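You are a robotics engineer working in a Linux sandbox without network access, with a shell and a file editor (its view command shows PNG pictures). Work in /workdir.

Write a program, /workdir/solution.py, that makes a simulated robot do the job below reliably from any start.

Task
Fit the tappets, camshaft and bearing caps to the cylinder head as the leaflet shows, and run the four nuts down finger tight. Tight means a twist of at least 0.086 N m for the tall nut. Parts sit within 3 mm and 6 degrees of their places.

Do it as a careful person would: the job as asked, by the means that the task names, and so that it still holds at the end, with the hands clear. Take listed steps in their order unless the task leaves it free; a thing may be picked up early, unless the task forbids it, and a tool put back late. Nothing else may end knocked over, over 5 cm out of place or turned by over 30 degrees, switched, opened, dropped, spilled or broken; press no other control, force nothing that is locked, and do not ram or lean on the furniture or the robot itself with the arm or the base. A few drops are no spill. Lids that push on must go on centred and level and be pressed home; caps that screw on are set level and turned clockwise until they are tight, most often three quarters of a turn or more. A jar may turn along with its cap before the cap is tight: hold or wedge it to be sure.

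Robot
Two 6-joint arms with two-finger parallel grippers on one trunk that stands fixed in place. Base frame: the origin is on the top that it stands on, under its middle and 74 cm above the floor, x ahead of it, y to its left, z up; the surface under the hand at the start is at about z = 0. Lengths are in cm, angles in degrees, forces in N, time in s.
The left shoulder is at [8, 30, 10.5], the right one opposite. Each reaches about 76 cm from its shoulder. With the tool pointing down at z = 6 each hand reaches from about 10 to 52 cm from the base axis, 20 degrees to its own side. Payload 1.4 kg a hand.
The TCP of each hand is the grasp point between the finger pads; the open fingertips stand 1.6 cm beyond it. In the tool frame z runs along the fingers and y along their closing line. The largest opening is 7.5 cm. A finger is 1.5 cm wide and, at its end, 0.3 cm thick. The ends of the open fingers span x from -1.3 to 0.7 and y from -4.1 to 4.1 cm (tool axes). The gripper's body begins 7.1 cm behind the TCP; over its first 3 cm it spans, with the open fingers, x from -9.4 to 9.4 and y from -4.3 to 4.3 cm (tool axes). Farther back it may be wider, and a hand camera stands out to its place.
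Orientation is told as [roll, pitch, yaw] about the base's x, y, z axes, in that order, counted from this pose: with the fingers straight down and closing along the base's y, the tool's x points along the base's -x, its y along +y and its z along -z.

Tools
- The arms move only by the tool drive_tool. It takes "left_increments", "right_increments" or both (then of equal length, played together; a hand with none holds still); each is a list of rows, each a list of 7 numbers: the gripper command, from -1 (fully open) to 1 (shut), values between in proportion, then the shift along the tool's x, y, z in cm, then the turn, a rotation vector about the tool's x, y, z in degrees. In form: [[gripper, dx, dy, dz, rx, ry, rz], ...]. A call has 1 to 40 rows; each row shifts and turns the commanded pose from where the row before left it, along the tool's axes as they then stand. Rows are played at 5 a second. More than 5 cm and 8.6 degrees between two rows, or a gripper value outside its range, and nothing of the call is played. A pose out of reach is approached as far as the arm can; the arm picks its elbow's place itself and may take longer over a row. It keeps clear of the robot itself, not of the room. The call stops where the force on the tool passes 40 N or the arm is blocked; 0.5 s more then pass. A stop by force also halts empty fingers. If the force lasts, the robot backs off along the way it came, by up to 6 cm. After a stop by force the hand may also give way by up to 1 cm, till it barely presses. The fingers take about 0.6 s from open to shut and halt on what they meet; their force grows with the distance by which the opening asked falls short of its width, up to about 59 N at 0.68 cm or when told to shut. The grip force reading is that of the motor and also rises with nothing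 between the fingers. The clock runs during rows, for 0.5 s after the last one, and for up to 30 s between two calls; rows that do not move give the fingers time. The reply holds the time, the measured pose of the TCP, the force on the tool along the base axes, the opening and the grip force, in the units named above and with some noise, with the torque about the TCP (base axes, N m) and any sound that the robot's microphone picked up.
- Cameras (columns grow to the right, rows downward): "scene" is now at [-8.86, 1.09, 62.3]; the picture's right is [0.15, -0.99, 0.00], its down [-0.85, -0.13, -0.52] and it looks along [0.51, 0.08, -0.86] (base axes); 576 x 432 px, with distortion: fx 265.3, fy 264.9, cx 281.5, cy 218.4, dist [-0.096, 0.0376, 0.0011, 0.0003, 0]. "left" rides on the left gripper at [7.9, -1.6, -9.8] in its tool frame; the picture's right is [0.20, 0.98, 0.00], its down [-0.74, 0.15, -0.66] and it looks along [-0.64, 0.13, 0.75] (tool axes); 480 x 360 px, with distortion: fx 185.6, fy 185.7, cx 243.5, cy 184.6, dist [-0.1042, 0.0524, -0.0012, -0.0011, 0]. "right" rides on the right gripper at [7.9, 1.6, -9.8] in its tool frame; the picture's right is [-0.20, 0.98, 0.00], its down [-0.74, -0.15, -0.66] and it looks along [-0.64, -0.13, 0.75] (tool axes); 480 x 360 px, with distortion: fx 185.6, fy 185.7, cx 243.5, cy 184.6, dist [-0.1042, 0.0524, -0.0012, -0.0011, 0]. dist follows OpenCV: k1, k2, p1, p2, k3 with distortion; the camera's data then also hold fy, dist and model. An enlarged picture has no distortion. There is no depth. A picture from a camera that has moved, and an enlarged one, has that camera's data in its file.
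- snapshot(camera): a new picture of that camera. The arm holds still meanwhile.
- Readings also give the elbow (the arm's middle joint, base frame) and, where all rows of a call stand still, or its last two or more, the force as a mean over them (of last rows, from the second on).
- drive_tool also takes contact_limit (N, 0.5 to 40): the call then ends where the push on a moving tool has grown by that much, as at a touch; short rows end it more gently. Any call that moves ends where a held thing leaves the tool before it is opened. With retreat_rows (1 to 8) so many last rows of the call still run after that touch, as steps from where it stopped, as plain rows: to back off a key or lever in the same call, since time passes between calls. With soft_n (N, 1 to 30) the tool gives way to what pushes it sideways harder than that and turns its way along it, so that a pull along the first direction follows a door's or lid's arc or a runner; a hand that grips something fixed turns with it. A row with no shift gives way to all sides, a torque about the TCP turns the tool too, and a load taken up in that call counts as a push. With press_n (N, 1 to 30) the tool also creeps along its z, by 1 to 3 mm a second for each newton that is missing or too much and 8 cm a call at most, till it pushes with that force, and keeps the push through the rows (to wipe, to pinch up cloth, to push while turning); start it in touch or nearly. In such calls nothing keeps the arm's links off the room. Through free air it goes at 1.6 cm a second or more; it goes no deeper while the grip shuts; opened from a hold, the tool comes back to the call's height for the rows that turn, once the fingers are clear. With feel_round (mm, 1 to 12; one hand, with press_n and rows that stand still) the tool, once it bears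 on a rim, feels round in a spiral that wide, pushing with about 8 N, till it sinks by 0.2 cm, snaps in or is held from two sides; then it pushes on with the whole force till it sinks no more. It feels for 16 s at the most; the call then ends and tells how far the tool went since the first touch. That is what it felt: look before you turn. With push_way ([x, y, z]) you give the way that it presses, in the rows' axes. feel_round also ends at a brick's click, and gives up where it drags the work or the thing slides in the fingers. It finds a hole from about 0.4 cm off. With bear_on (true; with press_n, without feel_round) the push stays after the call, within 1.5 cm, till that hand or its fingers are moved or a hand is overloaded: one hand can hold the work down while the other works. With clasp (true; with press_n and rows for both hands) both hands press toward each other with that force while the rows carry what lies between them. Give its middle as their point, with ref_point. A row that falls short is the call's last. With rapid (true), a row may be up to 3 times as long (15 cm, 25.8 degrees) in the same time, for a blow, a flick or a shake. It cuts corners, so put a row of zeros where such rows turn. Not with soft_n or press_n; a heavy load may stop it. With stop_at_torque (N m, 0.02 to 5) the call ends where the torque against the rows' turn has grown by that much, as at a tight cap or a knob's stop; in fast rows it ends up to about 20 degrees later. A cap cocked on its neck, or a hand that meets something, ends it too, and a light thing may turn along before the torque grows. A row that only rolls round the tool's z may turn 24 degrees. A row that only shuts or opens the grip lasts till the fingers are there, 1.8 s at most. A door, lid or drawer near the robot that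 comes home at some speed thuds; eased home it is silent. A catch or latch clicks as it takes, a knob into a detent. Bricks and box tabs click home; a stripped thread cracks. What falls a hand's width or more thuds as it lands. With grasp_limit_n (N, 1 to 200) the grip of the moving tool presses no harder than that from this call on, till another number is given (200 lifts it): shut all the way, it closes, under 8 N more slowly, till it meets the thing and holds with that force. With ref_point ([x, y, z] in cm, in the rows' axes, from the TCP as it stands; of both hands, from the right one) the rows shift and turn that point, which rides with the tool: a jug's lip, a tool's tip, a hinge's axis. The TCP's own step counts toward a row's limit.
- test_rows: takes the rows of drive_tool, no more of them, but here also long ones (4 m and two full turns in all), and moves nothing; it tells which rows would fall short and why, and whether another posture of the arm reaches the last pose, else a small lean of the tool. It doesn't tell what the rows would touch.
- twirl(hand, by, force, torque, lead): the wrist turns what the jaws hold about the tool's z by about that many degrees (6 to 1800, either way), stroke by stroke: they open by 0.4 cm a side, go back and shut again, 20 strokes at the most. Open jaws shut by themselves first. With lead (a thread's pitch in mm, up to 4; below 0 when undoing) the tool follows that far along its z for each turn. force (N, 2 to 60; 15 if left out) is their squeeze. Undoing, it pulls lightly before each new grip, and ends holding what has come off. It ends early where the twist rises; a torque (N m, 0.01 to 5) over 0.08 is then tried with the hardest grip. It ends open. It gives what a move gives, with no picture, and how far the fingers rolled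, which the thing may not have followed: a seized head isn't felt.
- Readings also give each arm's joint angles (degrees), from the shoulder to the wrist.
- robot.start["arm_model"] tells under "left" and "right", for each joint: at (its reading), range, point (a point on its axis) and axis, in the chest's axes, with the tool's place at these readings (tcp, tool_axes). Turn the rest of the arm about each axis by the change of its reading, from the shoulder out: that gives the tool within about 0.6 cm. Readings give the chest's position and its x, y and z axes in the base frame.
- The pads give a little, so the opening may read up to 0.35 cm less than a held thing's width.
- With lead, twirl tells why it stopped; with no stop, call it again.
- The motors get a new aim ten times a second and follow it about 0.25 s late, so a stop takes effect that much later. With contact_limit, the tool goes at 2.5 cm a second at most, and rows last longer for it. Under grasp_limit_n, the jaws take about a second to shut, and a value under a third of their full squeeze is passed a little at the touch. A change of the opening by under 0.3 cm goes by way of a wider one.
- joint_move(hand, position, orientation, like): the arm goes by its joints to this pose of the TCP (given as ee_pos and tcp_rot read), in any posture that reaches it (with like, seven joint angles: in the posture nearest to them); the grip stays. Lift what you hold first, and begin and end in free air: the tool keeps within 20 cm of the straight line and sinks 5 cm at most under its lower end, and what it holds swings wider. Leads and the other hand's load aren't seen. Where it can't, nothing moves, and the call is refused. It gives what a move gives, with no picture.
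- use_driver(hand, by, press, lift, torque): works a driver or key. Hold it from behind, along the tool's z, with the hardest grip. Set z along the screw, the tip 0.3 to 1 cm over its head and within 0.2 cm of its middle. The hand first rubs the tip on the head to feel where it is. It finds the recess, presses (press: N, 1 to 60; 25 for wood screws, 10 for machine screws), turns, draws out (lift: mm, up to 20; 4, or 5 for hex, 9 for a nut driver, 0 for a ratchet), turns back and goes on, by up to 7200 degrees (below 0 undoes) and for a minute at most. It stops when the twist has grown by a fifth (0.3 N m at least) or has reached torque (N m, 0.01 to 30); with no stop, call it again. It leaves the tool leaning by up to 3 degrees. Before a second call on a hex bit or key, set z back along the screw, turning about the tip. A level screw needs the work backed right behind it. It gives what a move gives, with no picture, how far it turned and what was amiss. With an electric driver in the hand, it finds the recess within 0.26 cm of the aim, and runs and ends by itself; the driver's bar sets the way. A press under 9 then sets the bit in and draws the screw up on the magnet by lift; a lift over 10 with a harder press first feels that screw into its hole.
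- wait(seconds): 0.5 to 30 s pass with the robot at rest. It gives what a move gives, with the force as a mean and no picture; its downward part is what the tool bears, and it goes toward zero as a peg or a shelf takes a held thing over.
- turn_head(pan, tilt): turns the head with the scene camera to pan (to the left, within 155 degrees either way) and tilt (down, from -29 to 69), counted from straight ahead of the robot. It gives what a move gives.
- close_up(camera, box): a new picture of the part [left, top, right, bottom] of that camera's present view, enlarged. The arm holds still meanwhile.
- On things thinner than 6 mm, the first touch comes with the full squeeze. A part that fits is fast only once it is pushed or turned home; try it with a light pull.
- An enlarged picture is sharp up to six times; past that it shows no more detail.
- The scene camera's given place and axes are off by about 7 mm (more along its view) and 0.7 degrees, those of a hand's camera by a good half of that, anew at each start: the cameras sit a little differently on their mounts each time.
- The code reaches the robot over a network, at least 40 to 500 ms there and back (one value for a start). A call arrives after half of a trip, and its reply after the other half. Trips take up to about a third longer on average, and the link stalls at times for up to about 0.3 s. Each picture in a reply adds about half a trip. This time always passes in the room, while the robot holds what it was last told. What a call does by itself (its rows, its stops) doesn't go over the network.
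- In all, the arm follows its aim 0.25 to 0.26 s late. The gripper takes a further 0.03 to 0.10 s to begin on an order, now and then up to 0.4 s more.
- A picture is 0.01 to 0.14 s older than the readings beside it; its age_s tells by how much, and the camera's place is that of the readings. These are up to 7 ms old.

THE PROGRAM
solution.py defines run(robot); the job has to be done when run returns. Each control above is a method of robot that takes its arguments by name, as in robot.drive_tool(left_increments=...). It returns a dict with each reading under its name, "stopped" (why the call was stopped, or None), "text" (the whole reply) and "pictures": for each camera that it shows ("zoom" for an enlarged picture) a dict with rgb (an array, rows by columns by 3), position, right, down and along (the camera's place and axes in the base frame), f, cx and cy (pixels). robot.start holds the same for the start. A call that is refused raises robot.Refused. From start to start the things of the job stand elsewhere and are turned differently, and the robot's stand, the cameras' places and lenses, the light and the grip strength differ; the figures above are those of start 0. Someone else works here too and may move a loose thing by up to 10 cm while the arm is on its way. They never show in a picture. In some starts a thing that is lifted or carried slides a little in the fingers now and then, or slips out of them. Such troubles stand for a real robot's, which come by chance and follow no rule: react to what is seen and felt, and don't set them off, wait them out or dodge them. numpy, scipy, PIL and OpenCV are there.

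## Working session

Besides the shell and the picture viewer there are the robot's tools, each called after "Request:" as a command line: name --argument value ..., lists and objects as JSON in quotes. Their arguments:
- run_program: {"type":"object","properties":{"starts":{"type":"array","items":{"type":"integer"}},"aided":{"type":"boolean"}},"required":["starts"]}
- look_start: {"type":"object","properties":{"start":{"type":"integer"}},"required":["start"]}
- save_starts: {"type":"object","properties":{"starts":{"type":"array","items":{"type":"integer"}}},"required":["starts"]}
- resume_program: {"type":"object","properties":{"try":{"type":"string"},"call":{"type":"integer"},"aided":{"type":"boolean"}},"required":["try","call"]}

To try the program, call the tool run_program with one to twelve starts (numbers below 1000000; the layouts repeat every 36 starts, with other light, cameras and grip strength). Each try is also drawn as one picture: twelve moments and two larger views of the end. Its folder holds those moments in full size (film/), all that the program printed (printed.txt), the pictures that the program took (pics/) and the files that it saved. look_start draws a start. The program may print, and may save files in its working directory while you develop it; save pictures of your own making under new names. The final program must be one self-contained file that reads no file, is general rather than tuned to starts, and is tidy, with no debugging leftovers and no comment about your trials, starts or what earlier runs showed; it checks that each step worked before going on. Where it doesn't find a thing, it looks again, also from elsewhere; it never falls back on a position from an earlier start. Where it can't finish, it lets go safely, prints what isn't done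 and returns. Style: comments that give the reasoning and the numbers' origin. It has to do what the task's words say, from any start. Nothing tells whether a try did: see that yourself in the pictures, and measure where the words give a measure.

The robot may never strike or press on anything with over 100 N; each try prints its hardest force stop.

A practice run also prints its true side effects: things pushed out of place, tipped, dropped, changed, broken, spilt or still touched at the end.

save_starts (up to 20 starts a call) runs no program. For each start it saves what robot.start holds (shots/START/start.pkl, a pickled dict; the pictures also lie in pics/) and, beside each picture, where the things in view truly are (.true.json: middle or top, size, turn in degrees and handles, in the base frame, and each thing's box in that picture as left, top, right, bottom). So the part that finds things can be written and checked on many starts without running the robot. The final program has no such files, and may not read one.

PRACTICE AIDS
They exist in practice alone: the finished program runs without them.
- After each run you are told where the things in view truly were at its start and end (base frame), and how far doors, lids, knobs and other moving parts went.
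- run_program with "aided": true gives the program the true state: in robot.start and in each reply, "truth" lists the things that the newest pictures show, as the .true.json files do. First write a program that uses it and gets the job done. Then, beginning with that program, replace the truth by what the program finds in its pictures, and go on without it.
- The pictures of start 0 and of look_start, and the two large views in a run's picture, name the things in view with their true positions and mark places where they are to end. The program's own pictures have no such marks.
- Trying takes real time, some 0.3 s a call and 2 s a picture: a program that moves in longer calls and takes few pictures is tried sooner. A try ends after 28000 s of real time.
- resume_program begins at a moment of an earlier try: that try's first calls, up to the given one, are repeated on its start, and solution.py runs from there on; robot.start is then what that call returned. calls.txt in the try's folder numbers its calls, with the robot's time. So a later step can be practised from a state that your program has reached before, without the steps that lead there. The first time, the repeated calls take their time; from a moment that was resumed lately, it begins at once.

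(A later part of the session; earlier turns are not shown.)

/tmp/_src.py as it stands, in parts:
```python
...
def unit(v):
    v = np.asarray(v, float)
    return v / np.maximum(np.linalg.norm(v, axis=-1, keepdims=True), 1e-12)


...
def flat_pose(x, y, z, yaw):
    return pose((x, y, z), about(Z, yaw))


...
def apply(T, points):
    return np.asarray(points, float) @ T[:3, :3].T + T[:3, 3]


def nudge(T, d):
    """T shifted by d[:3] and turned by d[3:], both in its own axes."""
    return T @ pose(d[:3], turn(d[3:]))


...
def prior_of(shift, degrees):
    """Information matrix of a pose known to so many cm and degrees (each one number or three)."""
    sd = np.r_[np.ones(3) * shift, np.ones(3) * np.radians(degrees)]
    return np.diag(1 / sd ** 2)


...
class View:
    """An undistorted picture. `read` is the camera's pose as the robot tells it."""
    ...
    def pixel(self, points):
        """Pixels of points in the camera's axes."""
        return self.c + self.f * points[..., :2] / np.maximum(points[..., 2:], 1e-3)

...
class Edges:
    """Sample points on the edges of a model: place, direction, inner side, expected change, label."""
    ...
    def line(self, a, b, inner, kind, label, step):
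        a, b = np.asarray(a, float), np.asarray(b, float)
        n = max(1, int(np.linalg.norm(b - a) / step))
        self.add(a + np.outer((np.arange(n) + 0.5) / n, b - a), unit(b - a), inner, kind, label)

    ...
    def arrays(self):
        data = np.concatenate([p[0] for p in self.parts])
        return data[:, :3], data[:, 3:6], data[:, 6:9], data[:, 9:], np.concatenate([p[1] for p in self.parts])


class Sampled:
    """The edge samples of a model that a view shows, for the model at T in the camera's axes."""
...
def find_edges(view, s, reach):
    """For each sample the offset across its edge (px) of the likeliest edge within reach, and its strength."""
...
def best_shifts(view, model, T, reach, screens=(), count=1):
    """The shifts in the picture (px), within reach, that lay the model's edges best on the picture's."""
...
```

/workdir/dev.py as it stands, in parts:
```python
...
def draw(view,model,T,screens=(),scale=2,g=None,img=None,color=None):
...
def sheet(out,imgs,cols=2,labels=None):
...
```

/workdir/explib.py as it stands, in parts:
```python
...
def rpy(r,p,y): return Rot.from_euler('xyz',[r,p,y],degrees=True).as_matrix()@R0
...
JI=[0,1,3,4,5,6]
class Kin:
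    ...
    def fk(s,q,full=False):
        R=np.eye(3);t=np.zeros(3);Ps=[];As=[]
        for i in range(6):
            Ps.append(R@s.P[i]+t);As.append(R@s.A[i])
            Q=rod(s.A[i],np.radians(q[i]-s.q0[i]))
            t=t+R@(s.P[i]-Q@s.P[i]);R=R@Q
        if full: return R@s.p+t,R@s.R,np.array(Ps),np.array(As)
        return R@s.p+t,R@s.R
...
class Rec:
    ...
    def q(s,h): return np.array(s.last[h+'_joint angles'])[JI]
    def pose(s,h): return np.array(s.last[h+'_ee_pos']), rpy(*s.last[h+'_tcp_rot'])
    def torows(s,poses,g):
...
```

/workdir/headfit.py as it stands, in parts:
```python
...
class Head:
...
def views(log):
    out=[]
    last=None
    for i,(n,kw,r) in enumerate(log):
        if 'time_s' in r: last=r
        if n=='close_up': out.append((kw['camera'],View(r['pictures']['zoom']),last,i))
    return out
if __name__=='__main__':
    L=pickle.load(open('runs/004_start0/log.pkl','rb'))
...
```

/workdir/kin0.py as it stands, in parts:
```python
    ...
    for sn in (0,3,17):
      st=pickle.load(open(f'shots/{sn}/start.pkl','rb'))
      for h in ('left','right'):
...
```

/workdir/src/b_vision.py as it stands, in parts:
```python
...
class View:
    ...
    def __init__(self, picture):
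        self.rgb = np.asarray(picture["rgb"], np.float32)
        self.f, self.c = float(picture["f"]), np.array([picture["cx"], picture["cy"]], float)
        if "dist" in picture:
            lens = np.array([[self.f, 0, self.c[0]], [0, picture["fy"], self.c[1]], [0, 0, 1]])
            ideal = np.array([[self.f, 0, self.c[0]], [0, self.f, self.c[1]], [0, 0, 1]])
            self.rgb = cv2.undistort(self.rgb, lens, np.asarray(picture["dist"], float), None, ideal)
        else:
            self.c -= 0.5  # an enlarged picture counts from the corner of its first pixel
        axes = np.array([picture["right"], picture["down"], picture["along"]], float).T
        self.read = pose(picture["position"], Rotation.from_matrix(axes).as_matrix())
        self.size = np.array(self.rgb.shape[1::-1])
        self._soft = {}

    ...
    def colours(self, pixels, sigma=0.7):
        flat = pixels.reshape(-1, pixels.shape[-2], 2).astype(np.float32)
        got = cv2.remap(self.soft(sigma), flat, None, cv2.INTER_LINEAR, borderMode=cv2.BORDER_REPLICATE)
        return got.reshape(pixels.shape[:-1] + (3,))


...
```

View /workdir/v/a.png

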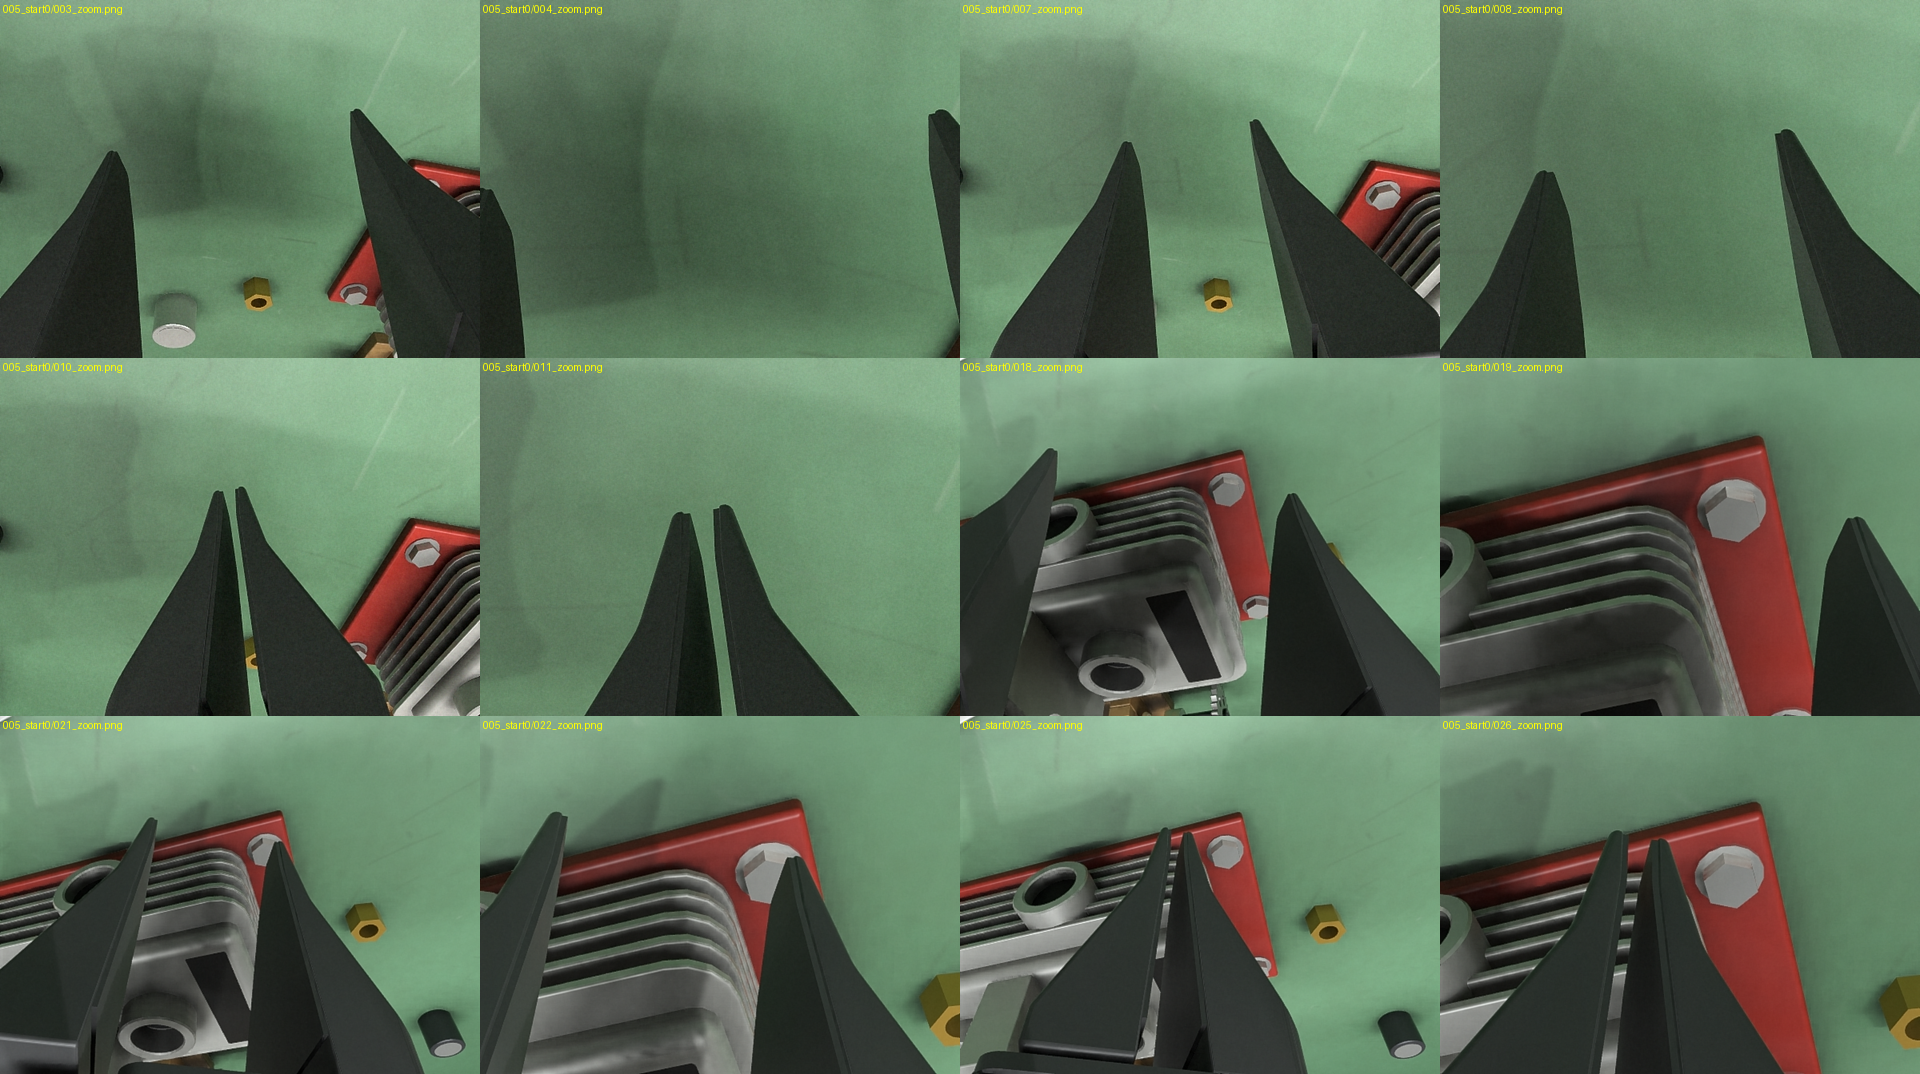

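View /workdir/v/b.png

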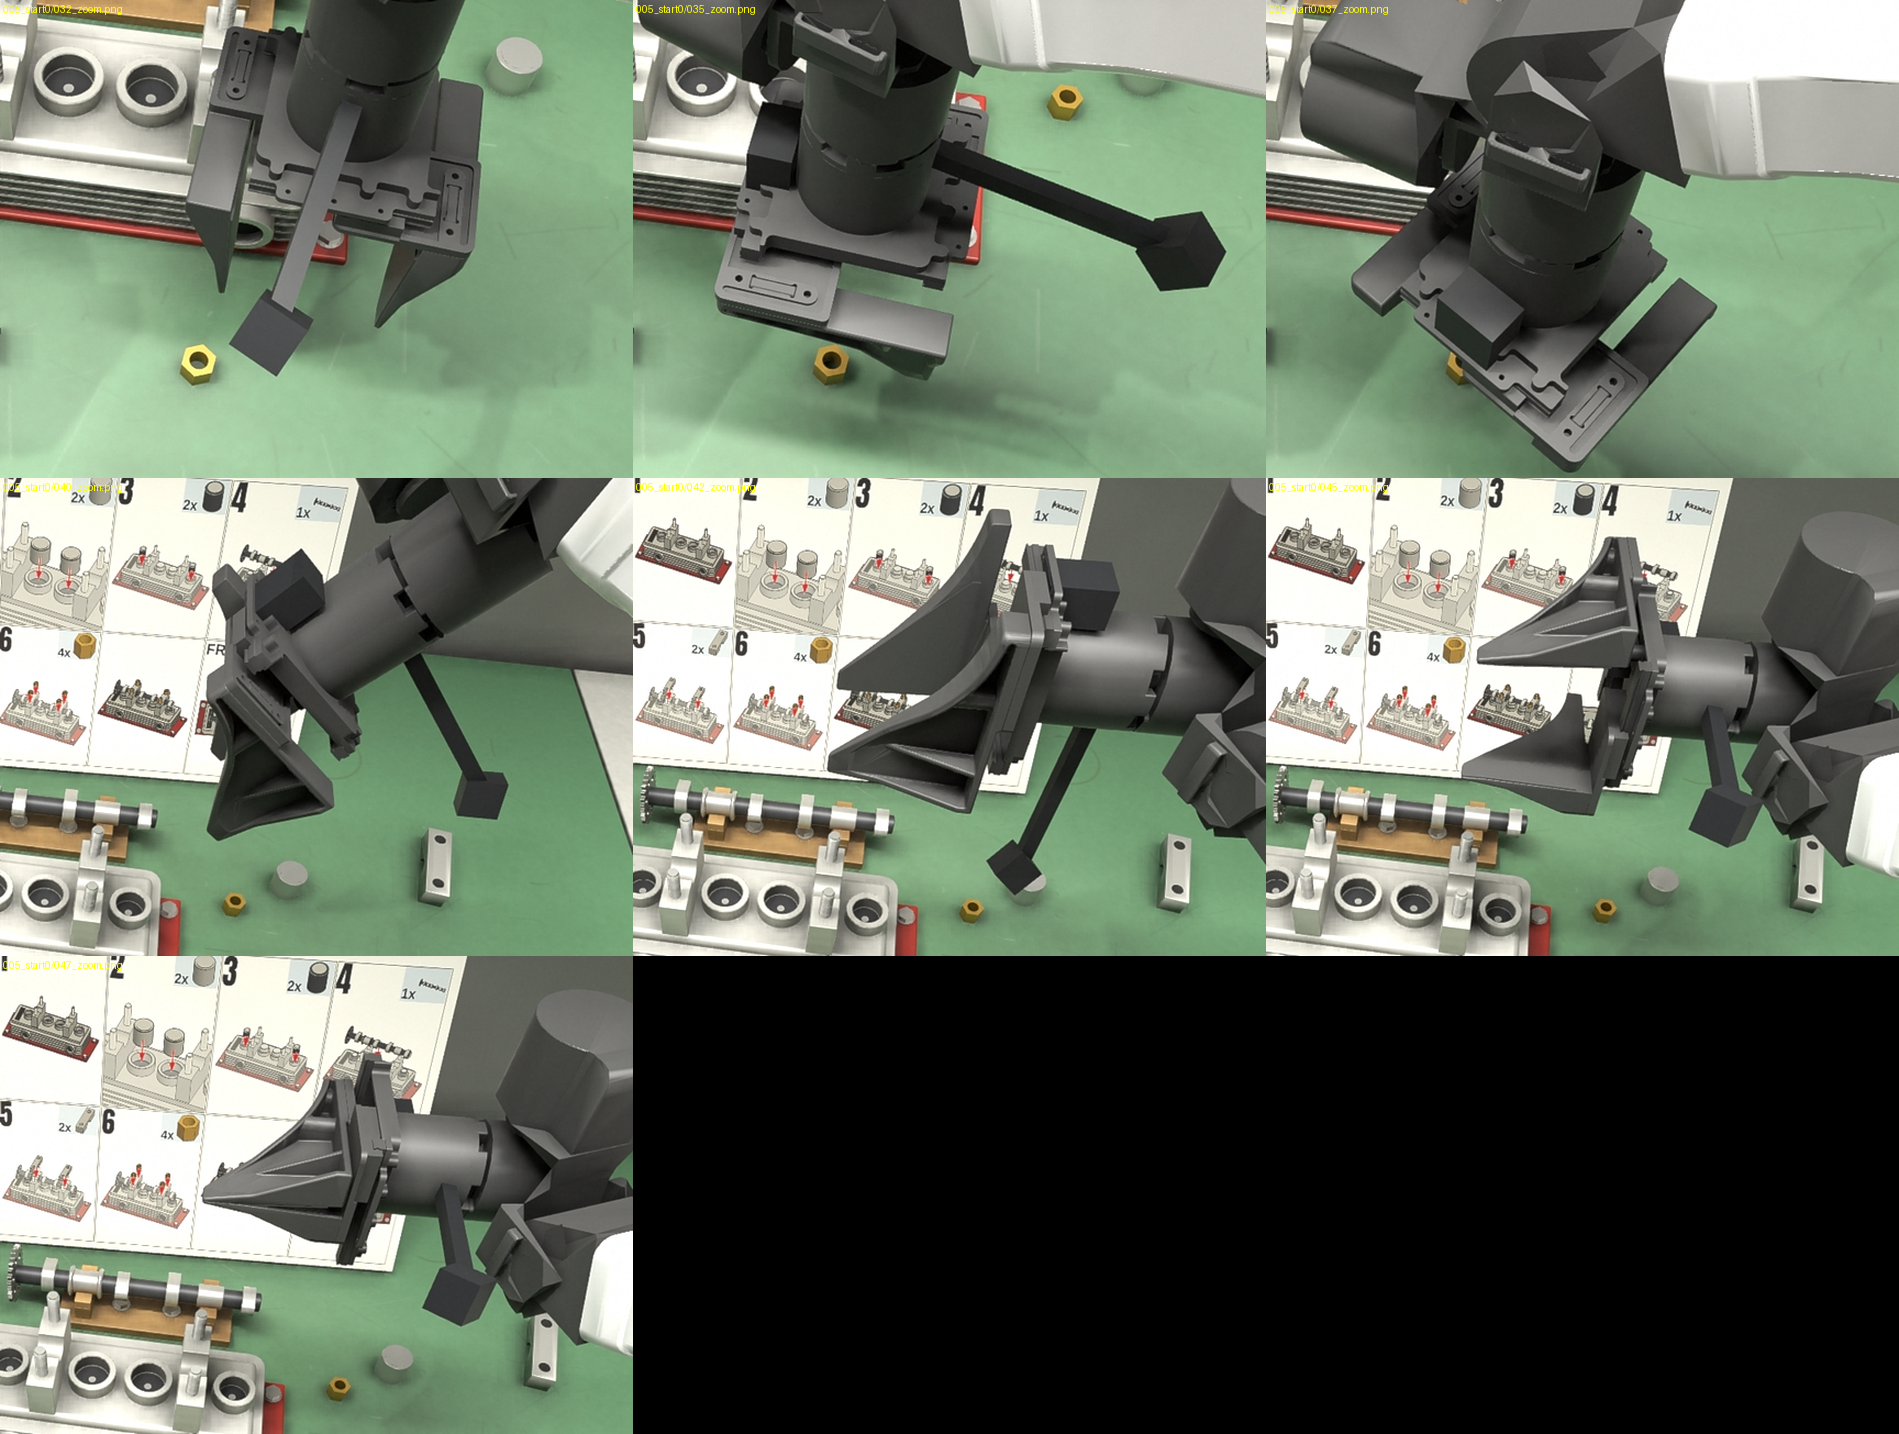

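```bash
cd /workdir; cat > fing0.py <<'EOF'
from parfit import *
from headfit import Head, views
from explib import Kin, JI, rpy
L=pickle.load(open('runs/005_start0/log.pkl','rb'))
D2,Ts=pickle.load(open('/tmp/D2.pkl','rb'))
H=flat_pose(30.95,5.3,-0.08,0); m=Head(D2)
V=[x for x in views(L) if x[0]=='scene']
v0=[x for x in views(pickle.load(open('runs/003_start0/log.pkl','rb'))) if x[0]=='scene'][1][1]
C=H@inv(Ts[-1])
k=Kin(L[0][2],'right'); dq=np.array([-0.99,0.06,1.54,0.4,-0.94,4.69])
imgs=[]
for n,(cam,v,last,i) in enumerate(V):
    if n not in (4,5,6,0): continue
    q=np.array(last['right_joint angles'])[JI]; T=inv(C)@pose(*k.fk(q+dq)); o=last['right_opening']/2
    S=3; img=cv2.resize(np.clip(v.rgb*1.6,0,255),None,fx=S,fy=S,interpolation=cv2.INTER_CUBIC).clip(0,255).astype(np.uint8)
    def px(p): return tuple(np.rint((v.pixel(apply(T,p))+0.5)*S).astype(int))
    for y in ((o,-o) if n==4 else ()):
      if apply(inv(T),[0,0,0])[1]*y<0:
        for x in range(-10,3): cv2.line(img,px([x,y,2]),px([x,y,-8]),(255,255,0) if x==0 else (0,200,255),1)
        for z in range(-8,3): cv2.line(img,px([-10,y,z]),px([2,y,z]),(255,255,0) if z==0 else (0,200,255),1)
    if n!=4:
        for y in range(-8,9): cv2.line(img,px([0.7,y,2]),px([0.7,y,-8]),(255,255,0) if y==0 else (0,200,255),1)
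        for z in range(-8,3): cv2.line(img,px([0.7,-8,z]),px([0.7,8,z]),(255,255,0) if z==0 else (0,200,255),1)
    c=np.array(px([-2,0,-4])); c=np.clip(c,[450,450],[img.shape[1]-450,img.shape[0]-450])
    imgs.append(img[c[1]-450:c[1]+450,c[0]-450:c[0]+450]); print(apply(inv(T),[0,0,0]))
sheet('v/a.png',imgs,2)
EOF
python3 fing0.py
```

```text
[ 28.72   3.18 -51.11]
[-28.17  39.63   0.82]
[39.11 28.37  2.13]
[39.03 28.49  2.23]
```

View /workdir/v/a.png

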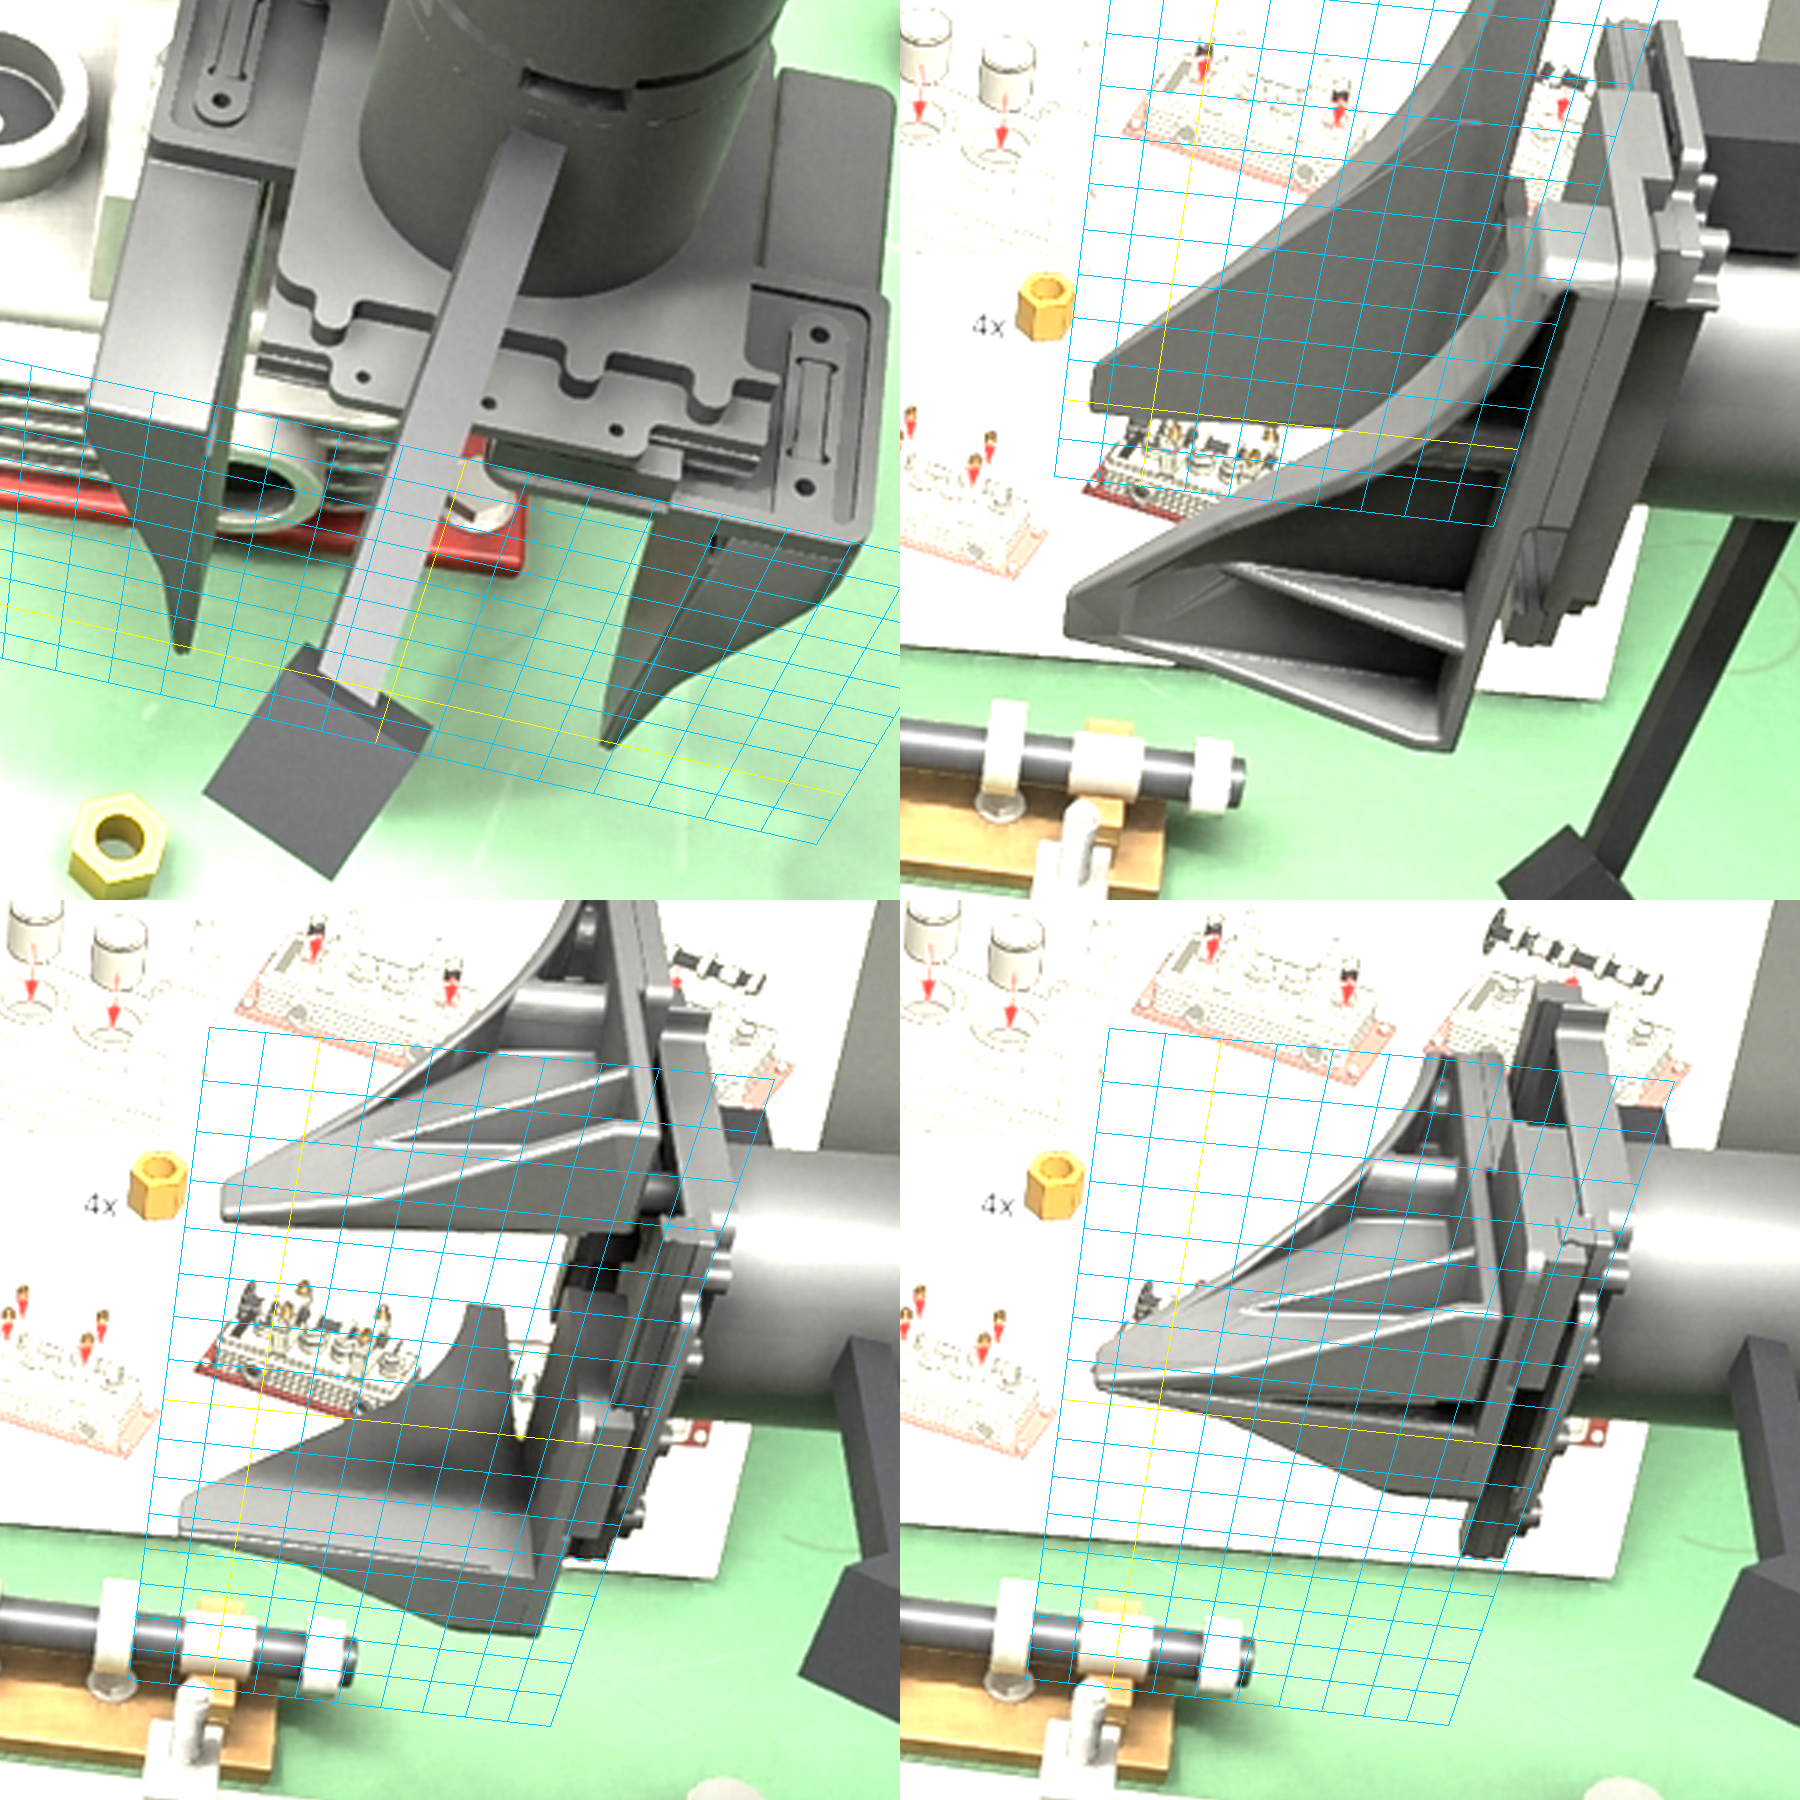

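```bash
cd /workdir; cat > fing1.py <<'EOF'
from parfit import *
from headfit import views
from explib import Kin, JI, rpy
L=pickle.load(open('runs/005_start0/log.pkl','rb'))
F=dict(ax=0.5,ay=0.3,az=1.5,kx=0.5,ky=0.75,kz=-0.3,ex=0.5,ey=2.5,bx=-0.6,cx=-3.5,fx=0.5,dx=0.5,tz=1.6,iy=0.0)
class Fing:
    solids=[]
    def __init__(s,D,o): s.D=D; s.o=o
    def edges(s,eye):
        d=type('d',(),s.D); e=Edges()
        for sg in (-1,1):
            def P(x,y,z): return np.array([x,sg*(s.o/2+y),z])
            def seg(a,b,inner,l,lo=0.1,hi=0.9,n=10):
                t=np.linspace(lo,hi,n)[:,None]; e.add(a+t*(b-a),unit(b-a),inner,DARK,l)
            seg(P(d.ax,d.ay,1.5),P(d.kx,d.ky,-0.3),-sg*Y,'outer1',0.1,0.8)
            seg(P(d.kx,d.ky+d.kz+0.3,-0.3),P(d.ex,d.ey,-4.5),-sg*Y,'outer2',0.15,0.9,16)
            if sg*eye[1]<s.o/2-0.3:
                seg(P(d.bx,d.iy,1.6),P(d.cx,d.iy,-2),X,'back',0.1,0.9,16)
                seg(P(d.fx,d.iy,d.tz),P(d.bx,d.iy,d.tz),-Z,'tip',0.2,0.8,5)
            elif sg*eye[1]>s.o/2+0.3:
                seg(P(d.fx,d.iy,1.6),P(d.dx,d.iy,-4),sg*Y,'front',0.1,0.9,16)
            seg(P(d.fx,0.05,d.az+0.1),P(d.fx,0.25,d.az+0.1),-Z,'end',0.3,0.7,2)
        return e
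if __name__=='__main__':
    mount={'right':[-0.26,-0.07,-0.31,0.11,0,0.17],'left':[0.33,0.3,-0.14,0.36,0.12,-0.05]}
    obs=[]
    for cam,v,last,i in views(L):
        if cam=='scene' or v.f>600: continue
        M=inv(pose(last[cam+'_ee_pos'],rpy(*last[cam+'_tcp_rot'])))@v.read
        m=np.array(mount[cam]); M=nudge(M,np.r_[m[:3],np.radians(m[3:])])
        obs.append((cam,v,inv(M),last[cam+'_opening']))
    # joint fit: params + one nudge per hand
    free=[k for k in F if k not in ('tz','iy')]; nf=len(free); dT={h:np.zeros(6) for h in mount}
    for reach in (25,18,12,8,5,3,2.5,2.5):
        A=np.zeros((nf+12,)*2); b=np.zeros(nf+12); st={}
        for cam,v,T,o in obs:
            T=nudge(T,dT[cam]); m=Fing(F,o); eye=inv(T)[:3,3]; P0=m.edges(eye).arrays()[0]
            s=Sampled(v,m,T,()); idx=[int(np.argmin(np.abs(P0-p).sum(1))) for p in s.points]
            J=np.zeros((len(idx),nf+12))
            for j,k in enumerate(free): J[:,j]=(((Fing({**F,k:F[k]+1e-5},o).edges(eye).arrays()[0]-P0)[idx]/1e-5)*s.jacobian[:,:3]).sum(1)
            c=nf+6*(cam=='left'); J[:,c:c+6]=s.jacobian
            off,f=find_edges(v,s,reach); w=f**4/(1+(off/(0.5*reach))**2)**2/max(1,reach/5)**2
            A+=J.T@(w[:,None]*J); b+=J.T@(w*off)
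            for l,f_,o_ in zip(s.labels,f,off): st.setdefault(l,[]).append((f_,o_))
        A[:nf,:nf]+=np.eye(nf)/0.3**2
        for h,c in (('right',nf),('left',nf+6)):
            P=prior_of([0.1,0.1,0.2],0.3); A[c:c+6,c:c+6]+=P; b[c:c+6]-=P@dT[h]
        d=np.linalg.solve(A,b)
        for k,x in zip(free,d): F[k]+=x
        dT['right']+=d[nf:nf+6]; dT['left']+=d[nf+6:]
    print({k:round(float(x),3) for k,x in F.items()}); print({h:(x[:3],np.degrees(x[3:])) for h,x in dT.items()})
    for l,a in st.items(): a=np.array(a); print(l,len(a),a[:,0].mean().round(2),np.median(np.abs(a[:,1])).round(2))
    sheet('v/a.png',[draw(v,Fing(F,o),nudge(T,dT[cam]),g=G,scale=2)[:600,100:860] for cam,v,T,o in obs],3)
EOF
python3 fing1.py
```

```text
{'ax': 0.629, 'ay': 0.325, 'az': 1.249, 'kx': 0.653, 'ky': 0.631, 'kz': -0.477, 'ex': 0.626, 'ey': 2.22, 'bx': -0.564, 'cx': -3.26, 'fx': 0.838, 'dx': -1.904, 'tz': 1.6, 'iy': 0.0}
{'right': (array([-0.04,  0.08, -0.42]), array([-0.14,  0.03,  0.38])), 'left': (array([ 0.03,  0.09, -0.13]), array([ 0.01, -0.01,  0.25]))}
outer1 120 0.87 0.25
outer2 175 0.85 0.32
back 160 0.82 0.51
tip 50 0.89 0.32
end 24 0.87 0.42
front 32 0.8 0.95
```

View /workdir/v/a.png

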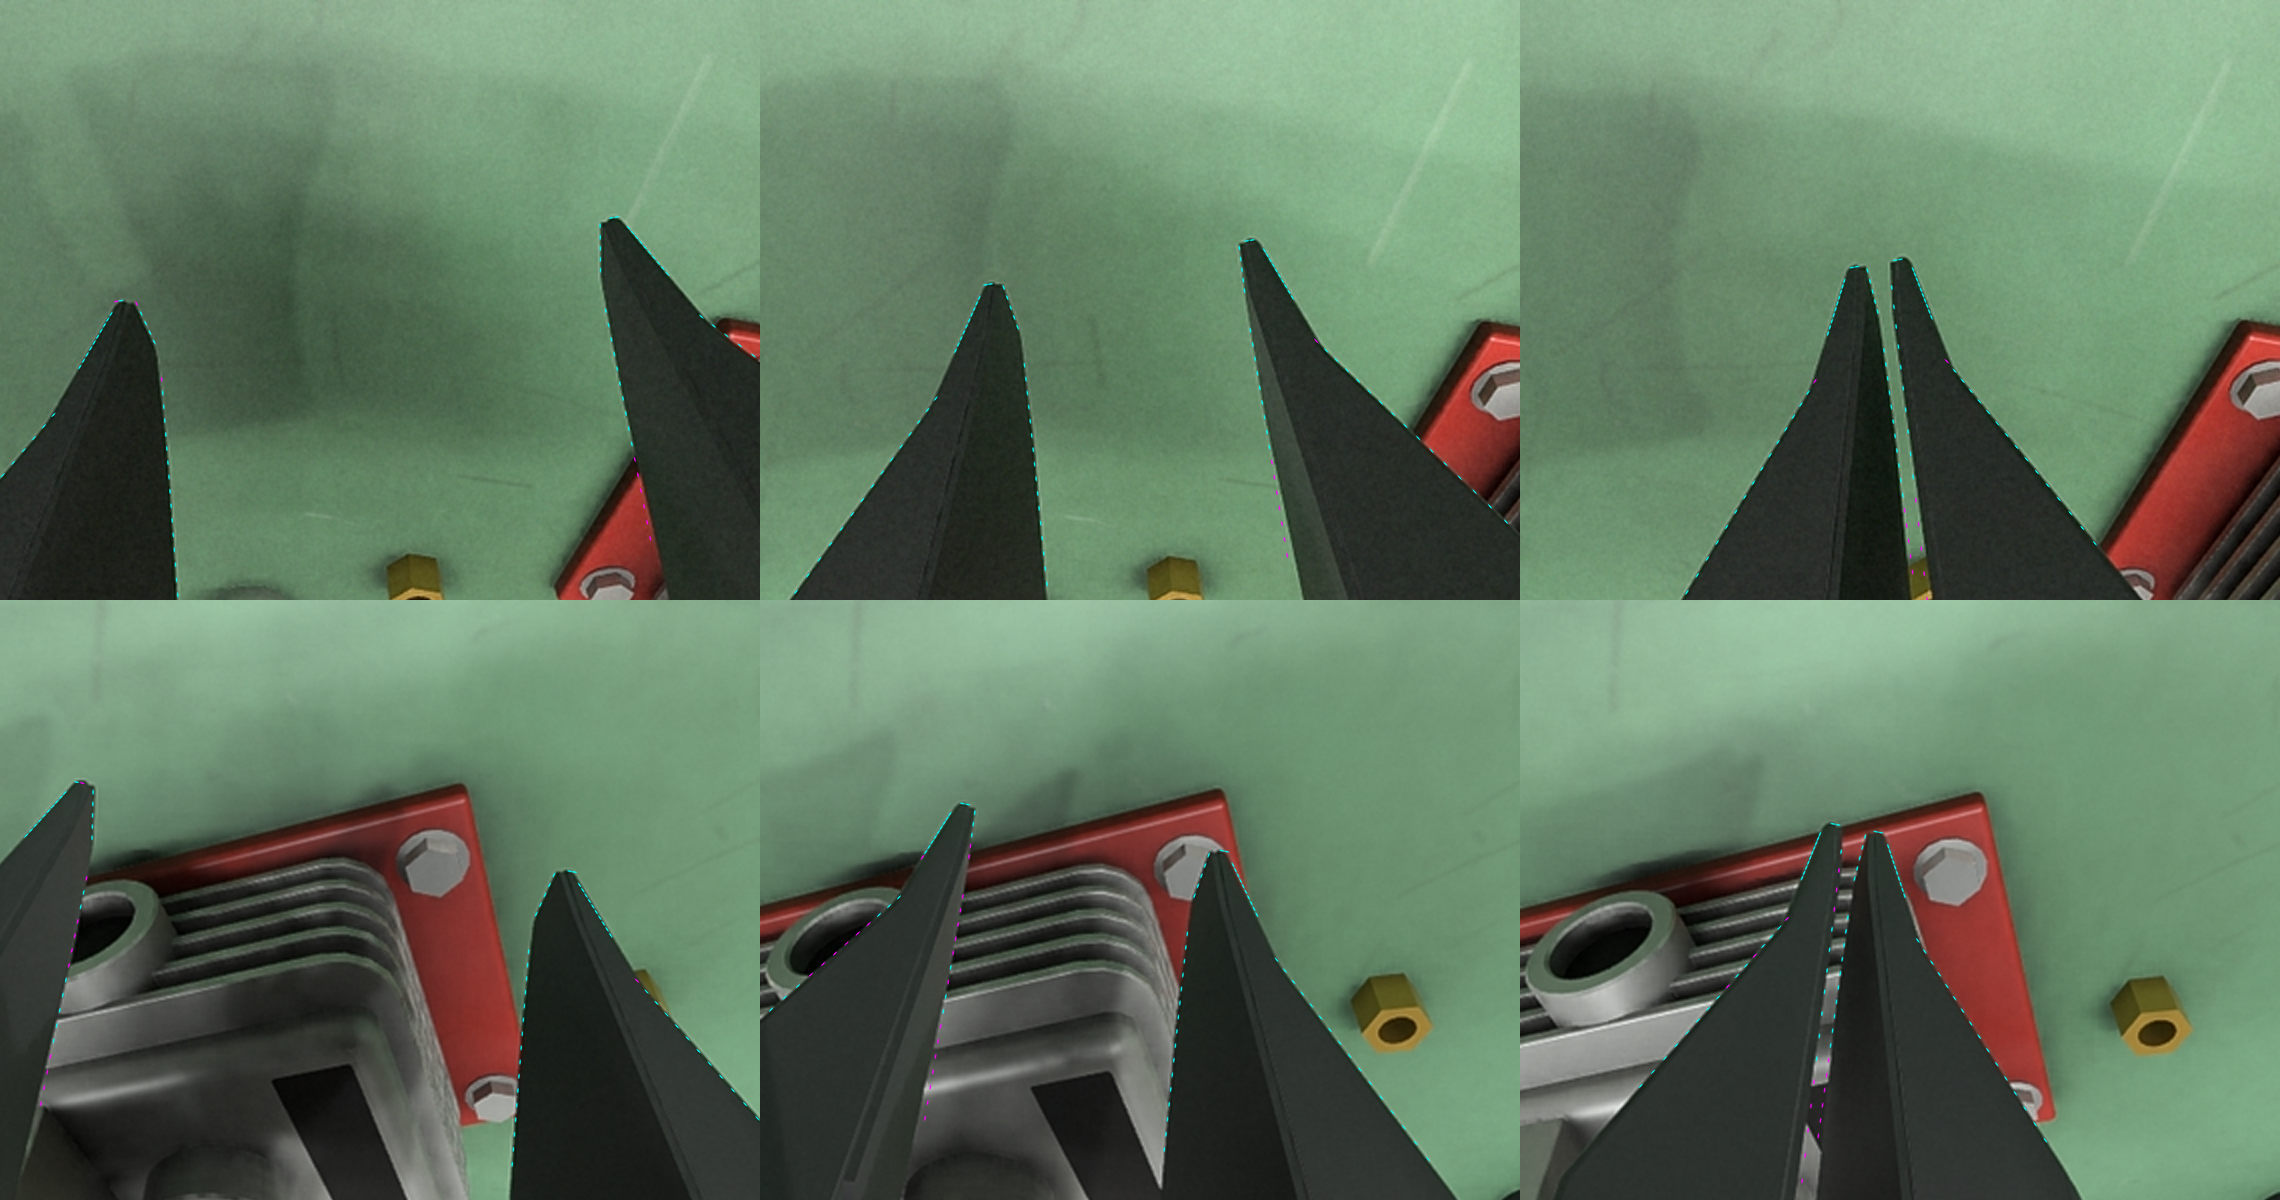

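```bash
cd /workdir; cat > fing2.py <<'EOF'
from parfit import *
from headfit import views
from explib import Kin, JI, rpy
L=pickle.load(open('runs/005_start0/log.pkl','rb'))
F=dict(ax=0.63,ay=0.33,az=1.5,kx=0.65,ky=0.63,k2=0.45,ex=0.63,ey=2.2,bx=-0.6,cx=-2.4,fx=0.7,iy=0.0,cy=0.0)
class Fing:
    solids=[]
    def __init__(s,D,o): s.D=D; s.o=o
    def edges(s,eye):
        d=type('d',(),s.D); e=Edges()
        for sg in (-1,1):
            def P(x,y,z): return np.array([x,sg*(s.o/2+y),z])
            def seg(a,b,inner,l,lo=0.1,hi=0.9,n=10):
                t=np.linspace(lo,hi,n)[:,None]; e.add(a+t*(b-a),unit(b-a),inner,DARK,l)
            seg(P(d.ax,d.ay,1.5),P(d.ax,d.ky,-0.3),-sg*Y,'outer1',0.2,0.9)
            seg(P(d.ax,d.k2,-0.3),P(d.ax,d.ey,-4.5),-sg*Y,'outer2',0.25,0.8,16)
            if sg*eye[1]<s.o/2-0.3:
                seg(P(d.bx,d.iy,1.6),P(d.cx,d.cy,-1),X,'back',0.15,0.9,12)
                seg(P(d.fx,d.iy,d.az),P(d.bx,d.iy,d.az),-Z,'tip',0.2,0.7,5)
            seg(P(d.ax,0.1,d.az),P(d.ax,0.25,d.az),-Z,'end',0.2,0.8,3)
        return e
if __name__=='__main__':
    mount={'right':[-0.26,-0.07,-0.31,0.11,0,0.17],'left':[0.33,0.3,-0.14,0.36,0.12,-0.05]}
    obs=[]
    for cam,v,last,i in views(L):
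        if cam=='scene': continue
        M=inv(pose(last[cam+'_ee_pos'],rpy(*last[cam+'_tcp_rot'])))@v.read
        obs.append((cam+'0',v,inv(M),last[cam+'_opening']))
    for sn in range(20):
        st=pickle.load(open(f'shots/{sn}/start.pkl','rb'))
        for cam in ('left','right'):
            v=View(st['pictures'][cam]); M=inv(pose(st[cam+'_ee_pos'],rpy(*st[cam+'_tcp_rot'])))@v.read
            obs.append((cam+str(sn),v,inv(M),st[cam+'_opening']))
    keys=sorted({o[0] for o in obs}); dT={h:np.zeros(6) for h in keys}
    for cam,v,T,o in obs:
        if v.f<200:
            sh=best_shifts(v,Fing(F,o),T,14)[0][1]; q=apply(T,[0,0,1.]); dT[cam][:3]=T[:3,:3].T@np.r_[sh*q[2]/v.f,0]
    free=[k for k in F if k not in ('kx','ex','fx')]; nf=len(free); N=nf+6*len(keys)
    for reach in (12,8,8,5,5,3,2.5,2.5):
        A=np.zeros((N,N)); b=np.zeros(N); st={}
        for cam,v,T,o in obs:
            T=nudge(T,dT[cam]); m=Fing(F,o); eye=inv(T)[:3,3]; P0=m.edges(eye).arrays()[0]
            s=Sampled(v,m,T,())
            if len(s.points)<3: continue
            idx=[int(np.argmin(np.abs(P0-p).sum(1))) for p in s.points]
            J=np.zeros((len(idx),N))
            for j,k in enumerate(free): J[:,j]=(((Fing({**F,k:F[k]+1e-5},o).edges(eye).arrays()[0]-P0)[idx]/1e-5)*s.jacobian[:,:3]).sum(1)
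            c=nf+6*keys.index(cam); J[:,c:c+6]=s.jacobian
            rr=max(2.5,reach*v.f/450)
            off,f=find_edges(v,s,rr); w=f**4/(1+(off/(0.5*rr))**2)**2/max(1,rr/3)**2*4
            A+=J.T@(w[:,None]*J); b+=J.T@(w*off)
            for l,f_,o_ in zip(s.labels,f,off): st.setdefault(l+str(int(v.f//400)),[]).append((f_,o_))
        A[:nf,:nf]+=np.eye(nf)/0.3**2
        for j,h in enumerate(keys):
            c=nf+6*j;P=prior_of(0.25,0.3); A[c:c+6,c:c+6]+=P; b[c:c+6]-=P@dT[h]
        d=np.linalg.solve(A,b)
        for k,x in zip(free,d): F[k]+=x
        for j,h in enumerate(keys): dT[h]+=d[nf+6*j:nf+6*j+6]
    sd=np.sqrt(np.diag(np.linalg.inv(A)))
    print({k:(round(float(F[k]),3),round(float(s),2)) for k,s in zip(free,sd)})
    a=np.array([np.r_[x[:3],np.degrees(x[3:])] for x in dT.values()]); print(a.mean(0),a.std(0)); print(dT['left0'],dT['right0']); print(np.abs(a).max(0))
    for l,a in st.items(): a=np.array(a); print(l,len(a),a[:,0].mean().round(2),np.median(a[:,1]).round(2),np.median(np.abs(a[:,1])).round(2))
    for cam in ('left','right'):
        v=[o for o in obs if o[0]==cam+'0'][0]; T=v[2]; m=np.array(mount[cam]); print(cam,'kinematic',gap(T,inv(nudge(inv(T),np.r_[m[:3],np.radians(m[3:])]))))
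EOF
python3 fing2.py
```

```text
{'ax': (0.624, 0.04), 'ay': (0.292, 0.01), 'az': (1.525, 0.04), 'ky': (0.618, 0.01), 'k2': (0.407, 0.02), 'ey': (2.175, 0.02), 'bx': (-0.498, 0.05), 'cx': (-2.713, 0.06), 'iy': (0.006, 0.0), 'cy': (0.046, 0.0)}
[ 0.    0.01 -0.01  0.02  0.    0.05] [0.34 0.26 0.38 0.18 0.16 0.15]
[ 0.05 -0.28  0.23 -0.    0.    0.01] [-0.33  0.28 -0.14  0.    0.    0.01]
[0.92 0.9  0.74 0.43 0.37 0.43]
outer11 211 0.86 0.15 0.37
outer21 257 0.85 0.02 0.3
back1 212 0.83 -0.09 0.45
tip1 95 0.88 0.16 0.3
end1 67 0.87 -0.11 0.36
outer10 800 0.83 -0.01 0.07
outer20 1280 0.84 -0.01 0.06
back0 960 0.84 -0.01 0.12
tip0 400 0.82 -0.02 0.1
end0 240 0.82 0.04 0.1
left kinematic [-0.   -0.36  0.25 -0.   -0.01  0.  ]
right kinematic [-0.32  0.2   0.17  0.   -0.   -0.  ]
```

```bash
cd /workdir; cat > conv.py <<'EOF'
from parfit import *
from headfit import Head, views
D2,Ts=pickle.load(open('/tmp/D2.pkl','rb')); m=Head(D2)
L=pickle.load(open('runs/004_start0/log.pkl','rb'))
V=[x for x in views(L) if x[0]!='scene']
def shift(v,T):
    s=Sampled(v,m,T,()); off,f=find_edges(v,s,2.5); w=(f>0.6)*(np.abs(off)<1.5)*1.
    q=(s.pixels-v.c)/v.f
    J=np.c_[s.normals]
    return np.linalg.lstsq(J*w[:,None],off*w,rcond=None)[0]
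for (cam,v,last,i),T in list(zip(V,Ts))[::2]:
    sn=View(L[i-1][2]['pictures'][cam]); print(cam,v.f,shift(v,T),shift(sn,inv(sn.read)@v.read@T))
T=Ts[-1]
def vv(p):
    from PIL import Image
    d=json.load(open(p+'.json')); d['rgb']=np.array(Image.open(p+'.png').convert('RGB')); return View(d)
for p in ['runs/003_start0/pics/026_zoom','runs/002_start0/pics/006_zoom','runs/002_start0/pics/007_zoom','runs/002_start0/pics/008_zoom','shots/0/pics/000_scene']:
    v=vv(p); print(v.f,v.c,shift(v,T))
for n,kw,r in L[3:6]+L[40:45]:
    if n=='close_up': p=r['pictures']['zoom']; print(kw,p['f'],p['cx'],p['cy'],p['rgb'].shape)
EOF
python3 conv.py
```

```text
right 351.9 [-0.  0.] [-0.38 -0.53]
right 351.9 [0.02 0.04] [-0.52 -0.29]
right 351.9 [0.01 0.  ] [-0.42 -0.36]
right 351.9 [-0.    0.02] [-0.44 -1.07]
right 351.9 [0.01 0.01] [-0.46 -0.3 ]
left 351.9 [-0.    0.05] [-0.57 -0.39]
left 351.9 [0.02 0.02] [-0.59 -0.47]
left 351.9 [0.04 0.05] [-0.49 -0.3 ]
left 351.9 [0.01 0.04] [-0.47 -0.49]
942.0 [274.7 357.2] [ 0. -0.]
1075.4 [293.8 324.4] [0.04 0.1 ]
1424.7 [445.2 372. ] [0.12 0.18]
1265.9 [137.6 330.9] [-0.02  0.12]
265.3 [281.5 218.4] [-0.45 -0.29]
{'camera': 'right', 'box': [120, 10, 360, 190]} 351.9 246.4 347.5 (358, 480, 3)
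{'camera': 'scene', 'box': [210, 90, 370, 210]} 926.8 257.0 464.2 (435, 576, 3)
{'camera': 'left', 'box': [120, 10, 360, 190]} 351.9 246.4 347.5 (358, 480, 3)
{'camera': 'scene', 'box': [210, 90, 370, 210]} 926.8 257.0 464.2 (435, 576, 3)
```

```bash
cd /workdir; python3 - <<'EOF'
s=open('src/b_vision.py').read()
s=s.replace('''np.array([picture["cx"], picture["cy"]], float)
''','''np.array([picture["cx"], picture["cy"]], float)
        self.c -= 0.5  # cx and cy count from the corner of the first pixel
''').replace('''        else:
            self.c -= 0.5  # an enlarged picture counts from the corner of its first pixel
''','')
open('src/b_vision.py','w').write(s)
EOF
cat > cs0.py <<'EOF'
from parfit import *
from headfit import Head, views
D2,Ts=pickle.load(open('/tmp/D2.pkl','rb')); m=Head(D2)
L=pickle.load(open('runs/004_start0/log.pkl','rb'))
V=[x for x in views(L) if x[0]!='scene']
def vv(p):
    from PIL import Image
    d=json.load(open(p+'.json')); d['rgb']=np.array(Image.open(p+'.png').convert('RGB')); return View(d)
imgs=[]
for v,T in [(vv('runs/002_start0/pics/006_zoom'),Ts[-1]),(V[0][1],Ts[0]),(V[1][1],Ts[1]),(V[10][1],Ts[10]),(V[2][1],Ts[2])]:
    S=65; ys=14.5-np.arange(int(28*S))/S; xs=13+3-np.arange(int(6*S))/S
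    P=np.stack(np.broadcast_arrays(xs[:,None],ys[None,:],3.78),-1)
    img=v.colours(v.pixel(apply(T,P)),0.1).clip(0,255).astype(np.uint8).copy()
    for y in range(-13,15):
        u=int((14.5-y)*S); cv2.line(img,(u,185),(u,205),(255,255,0),1); cv2.putText(img,str(y),(u-8,380),0,0.5,(255,255,0))
    imgs.append(img); print(inv(T)[:3,3])
sheet('v/a.png',imgs,1)
EOF
python3 cs0.py
```

```text
[-39.27  -3.9   61.88]
[-8.53 -8.52 27.66]
[-7.03 -9.18 25.49]
[-6.58  2.34 25.7 ]
[ -4.43 -11.07  25.47]
```

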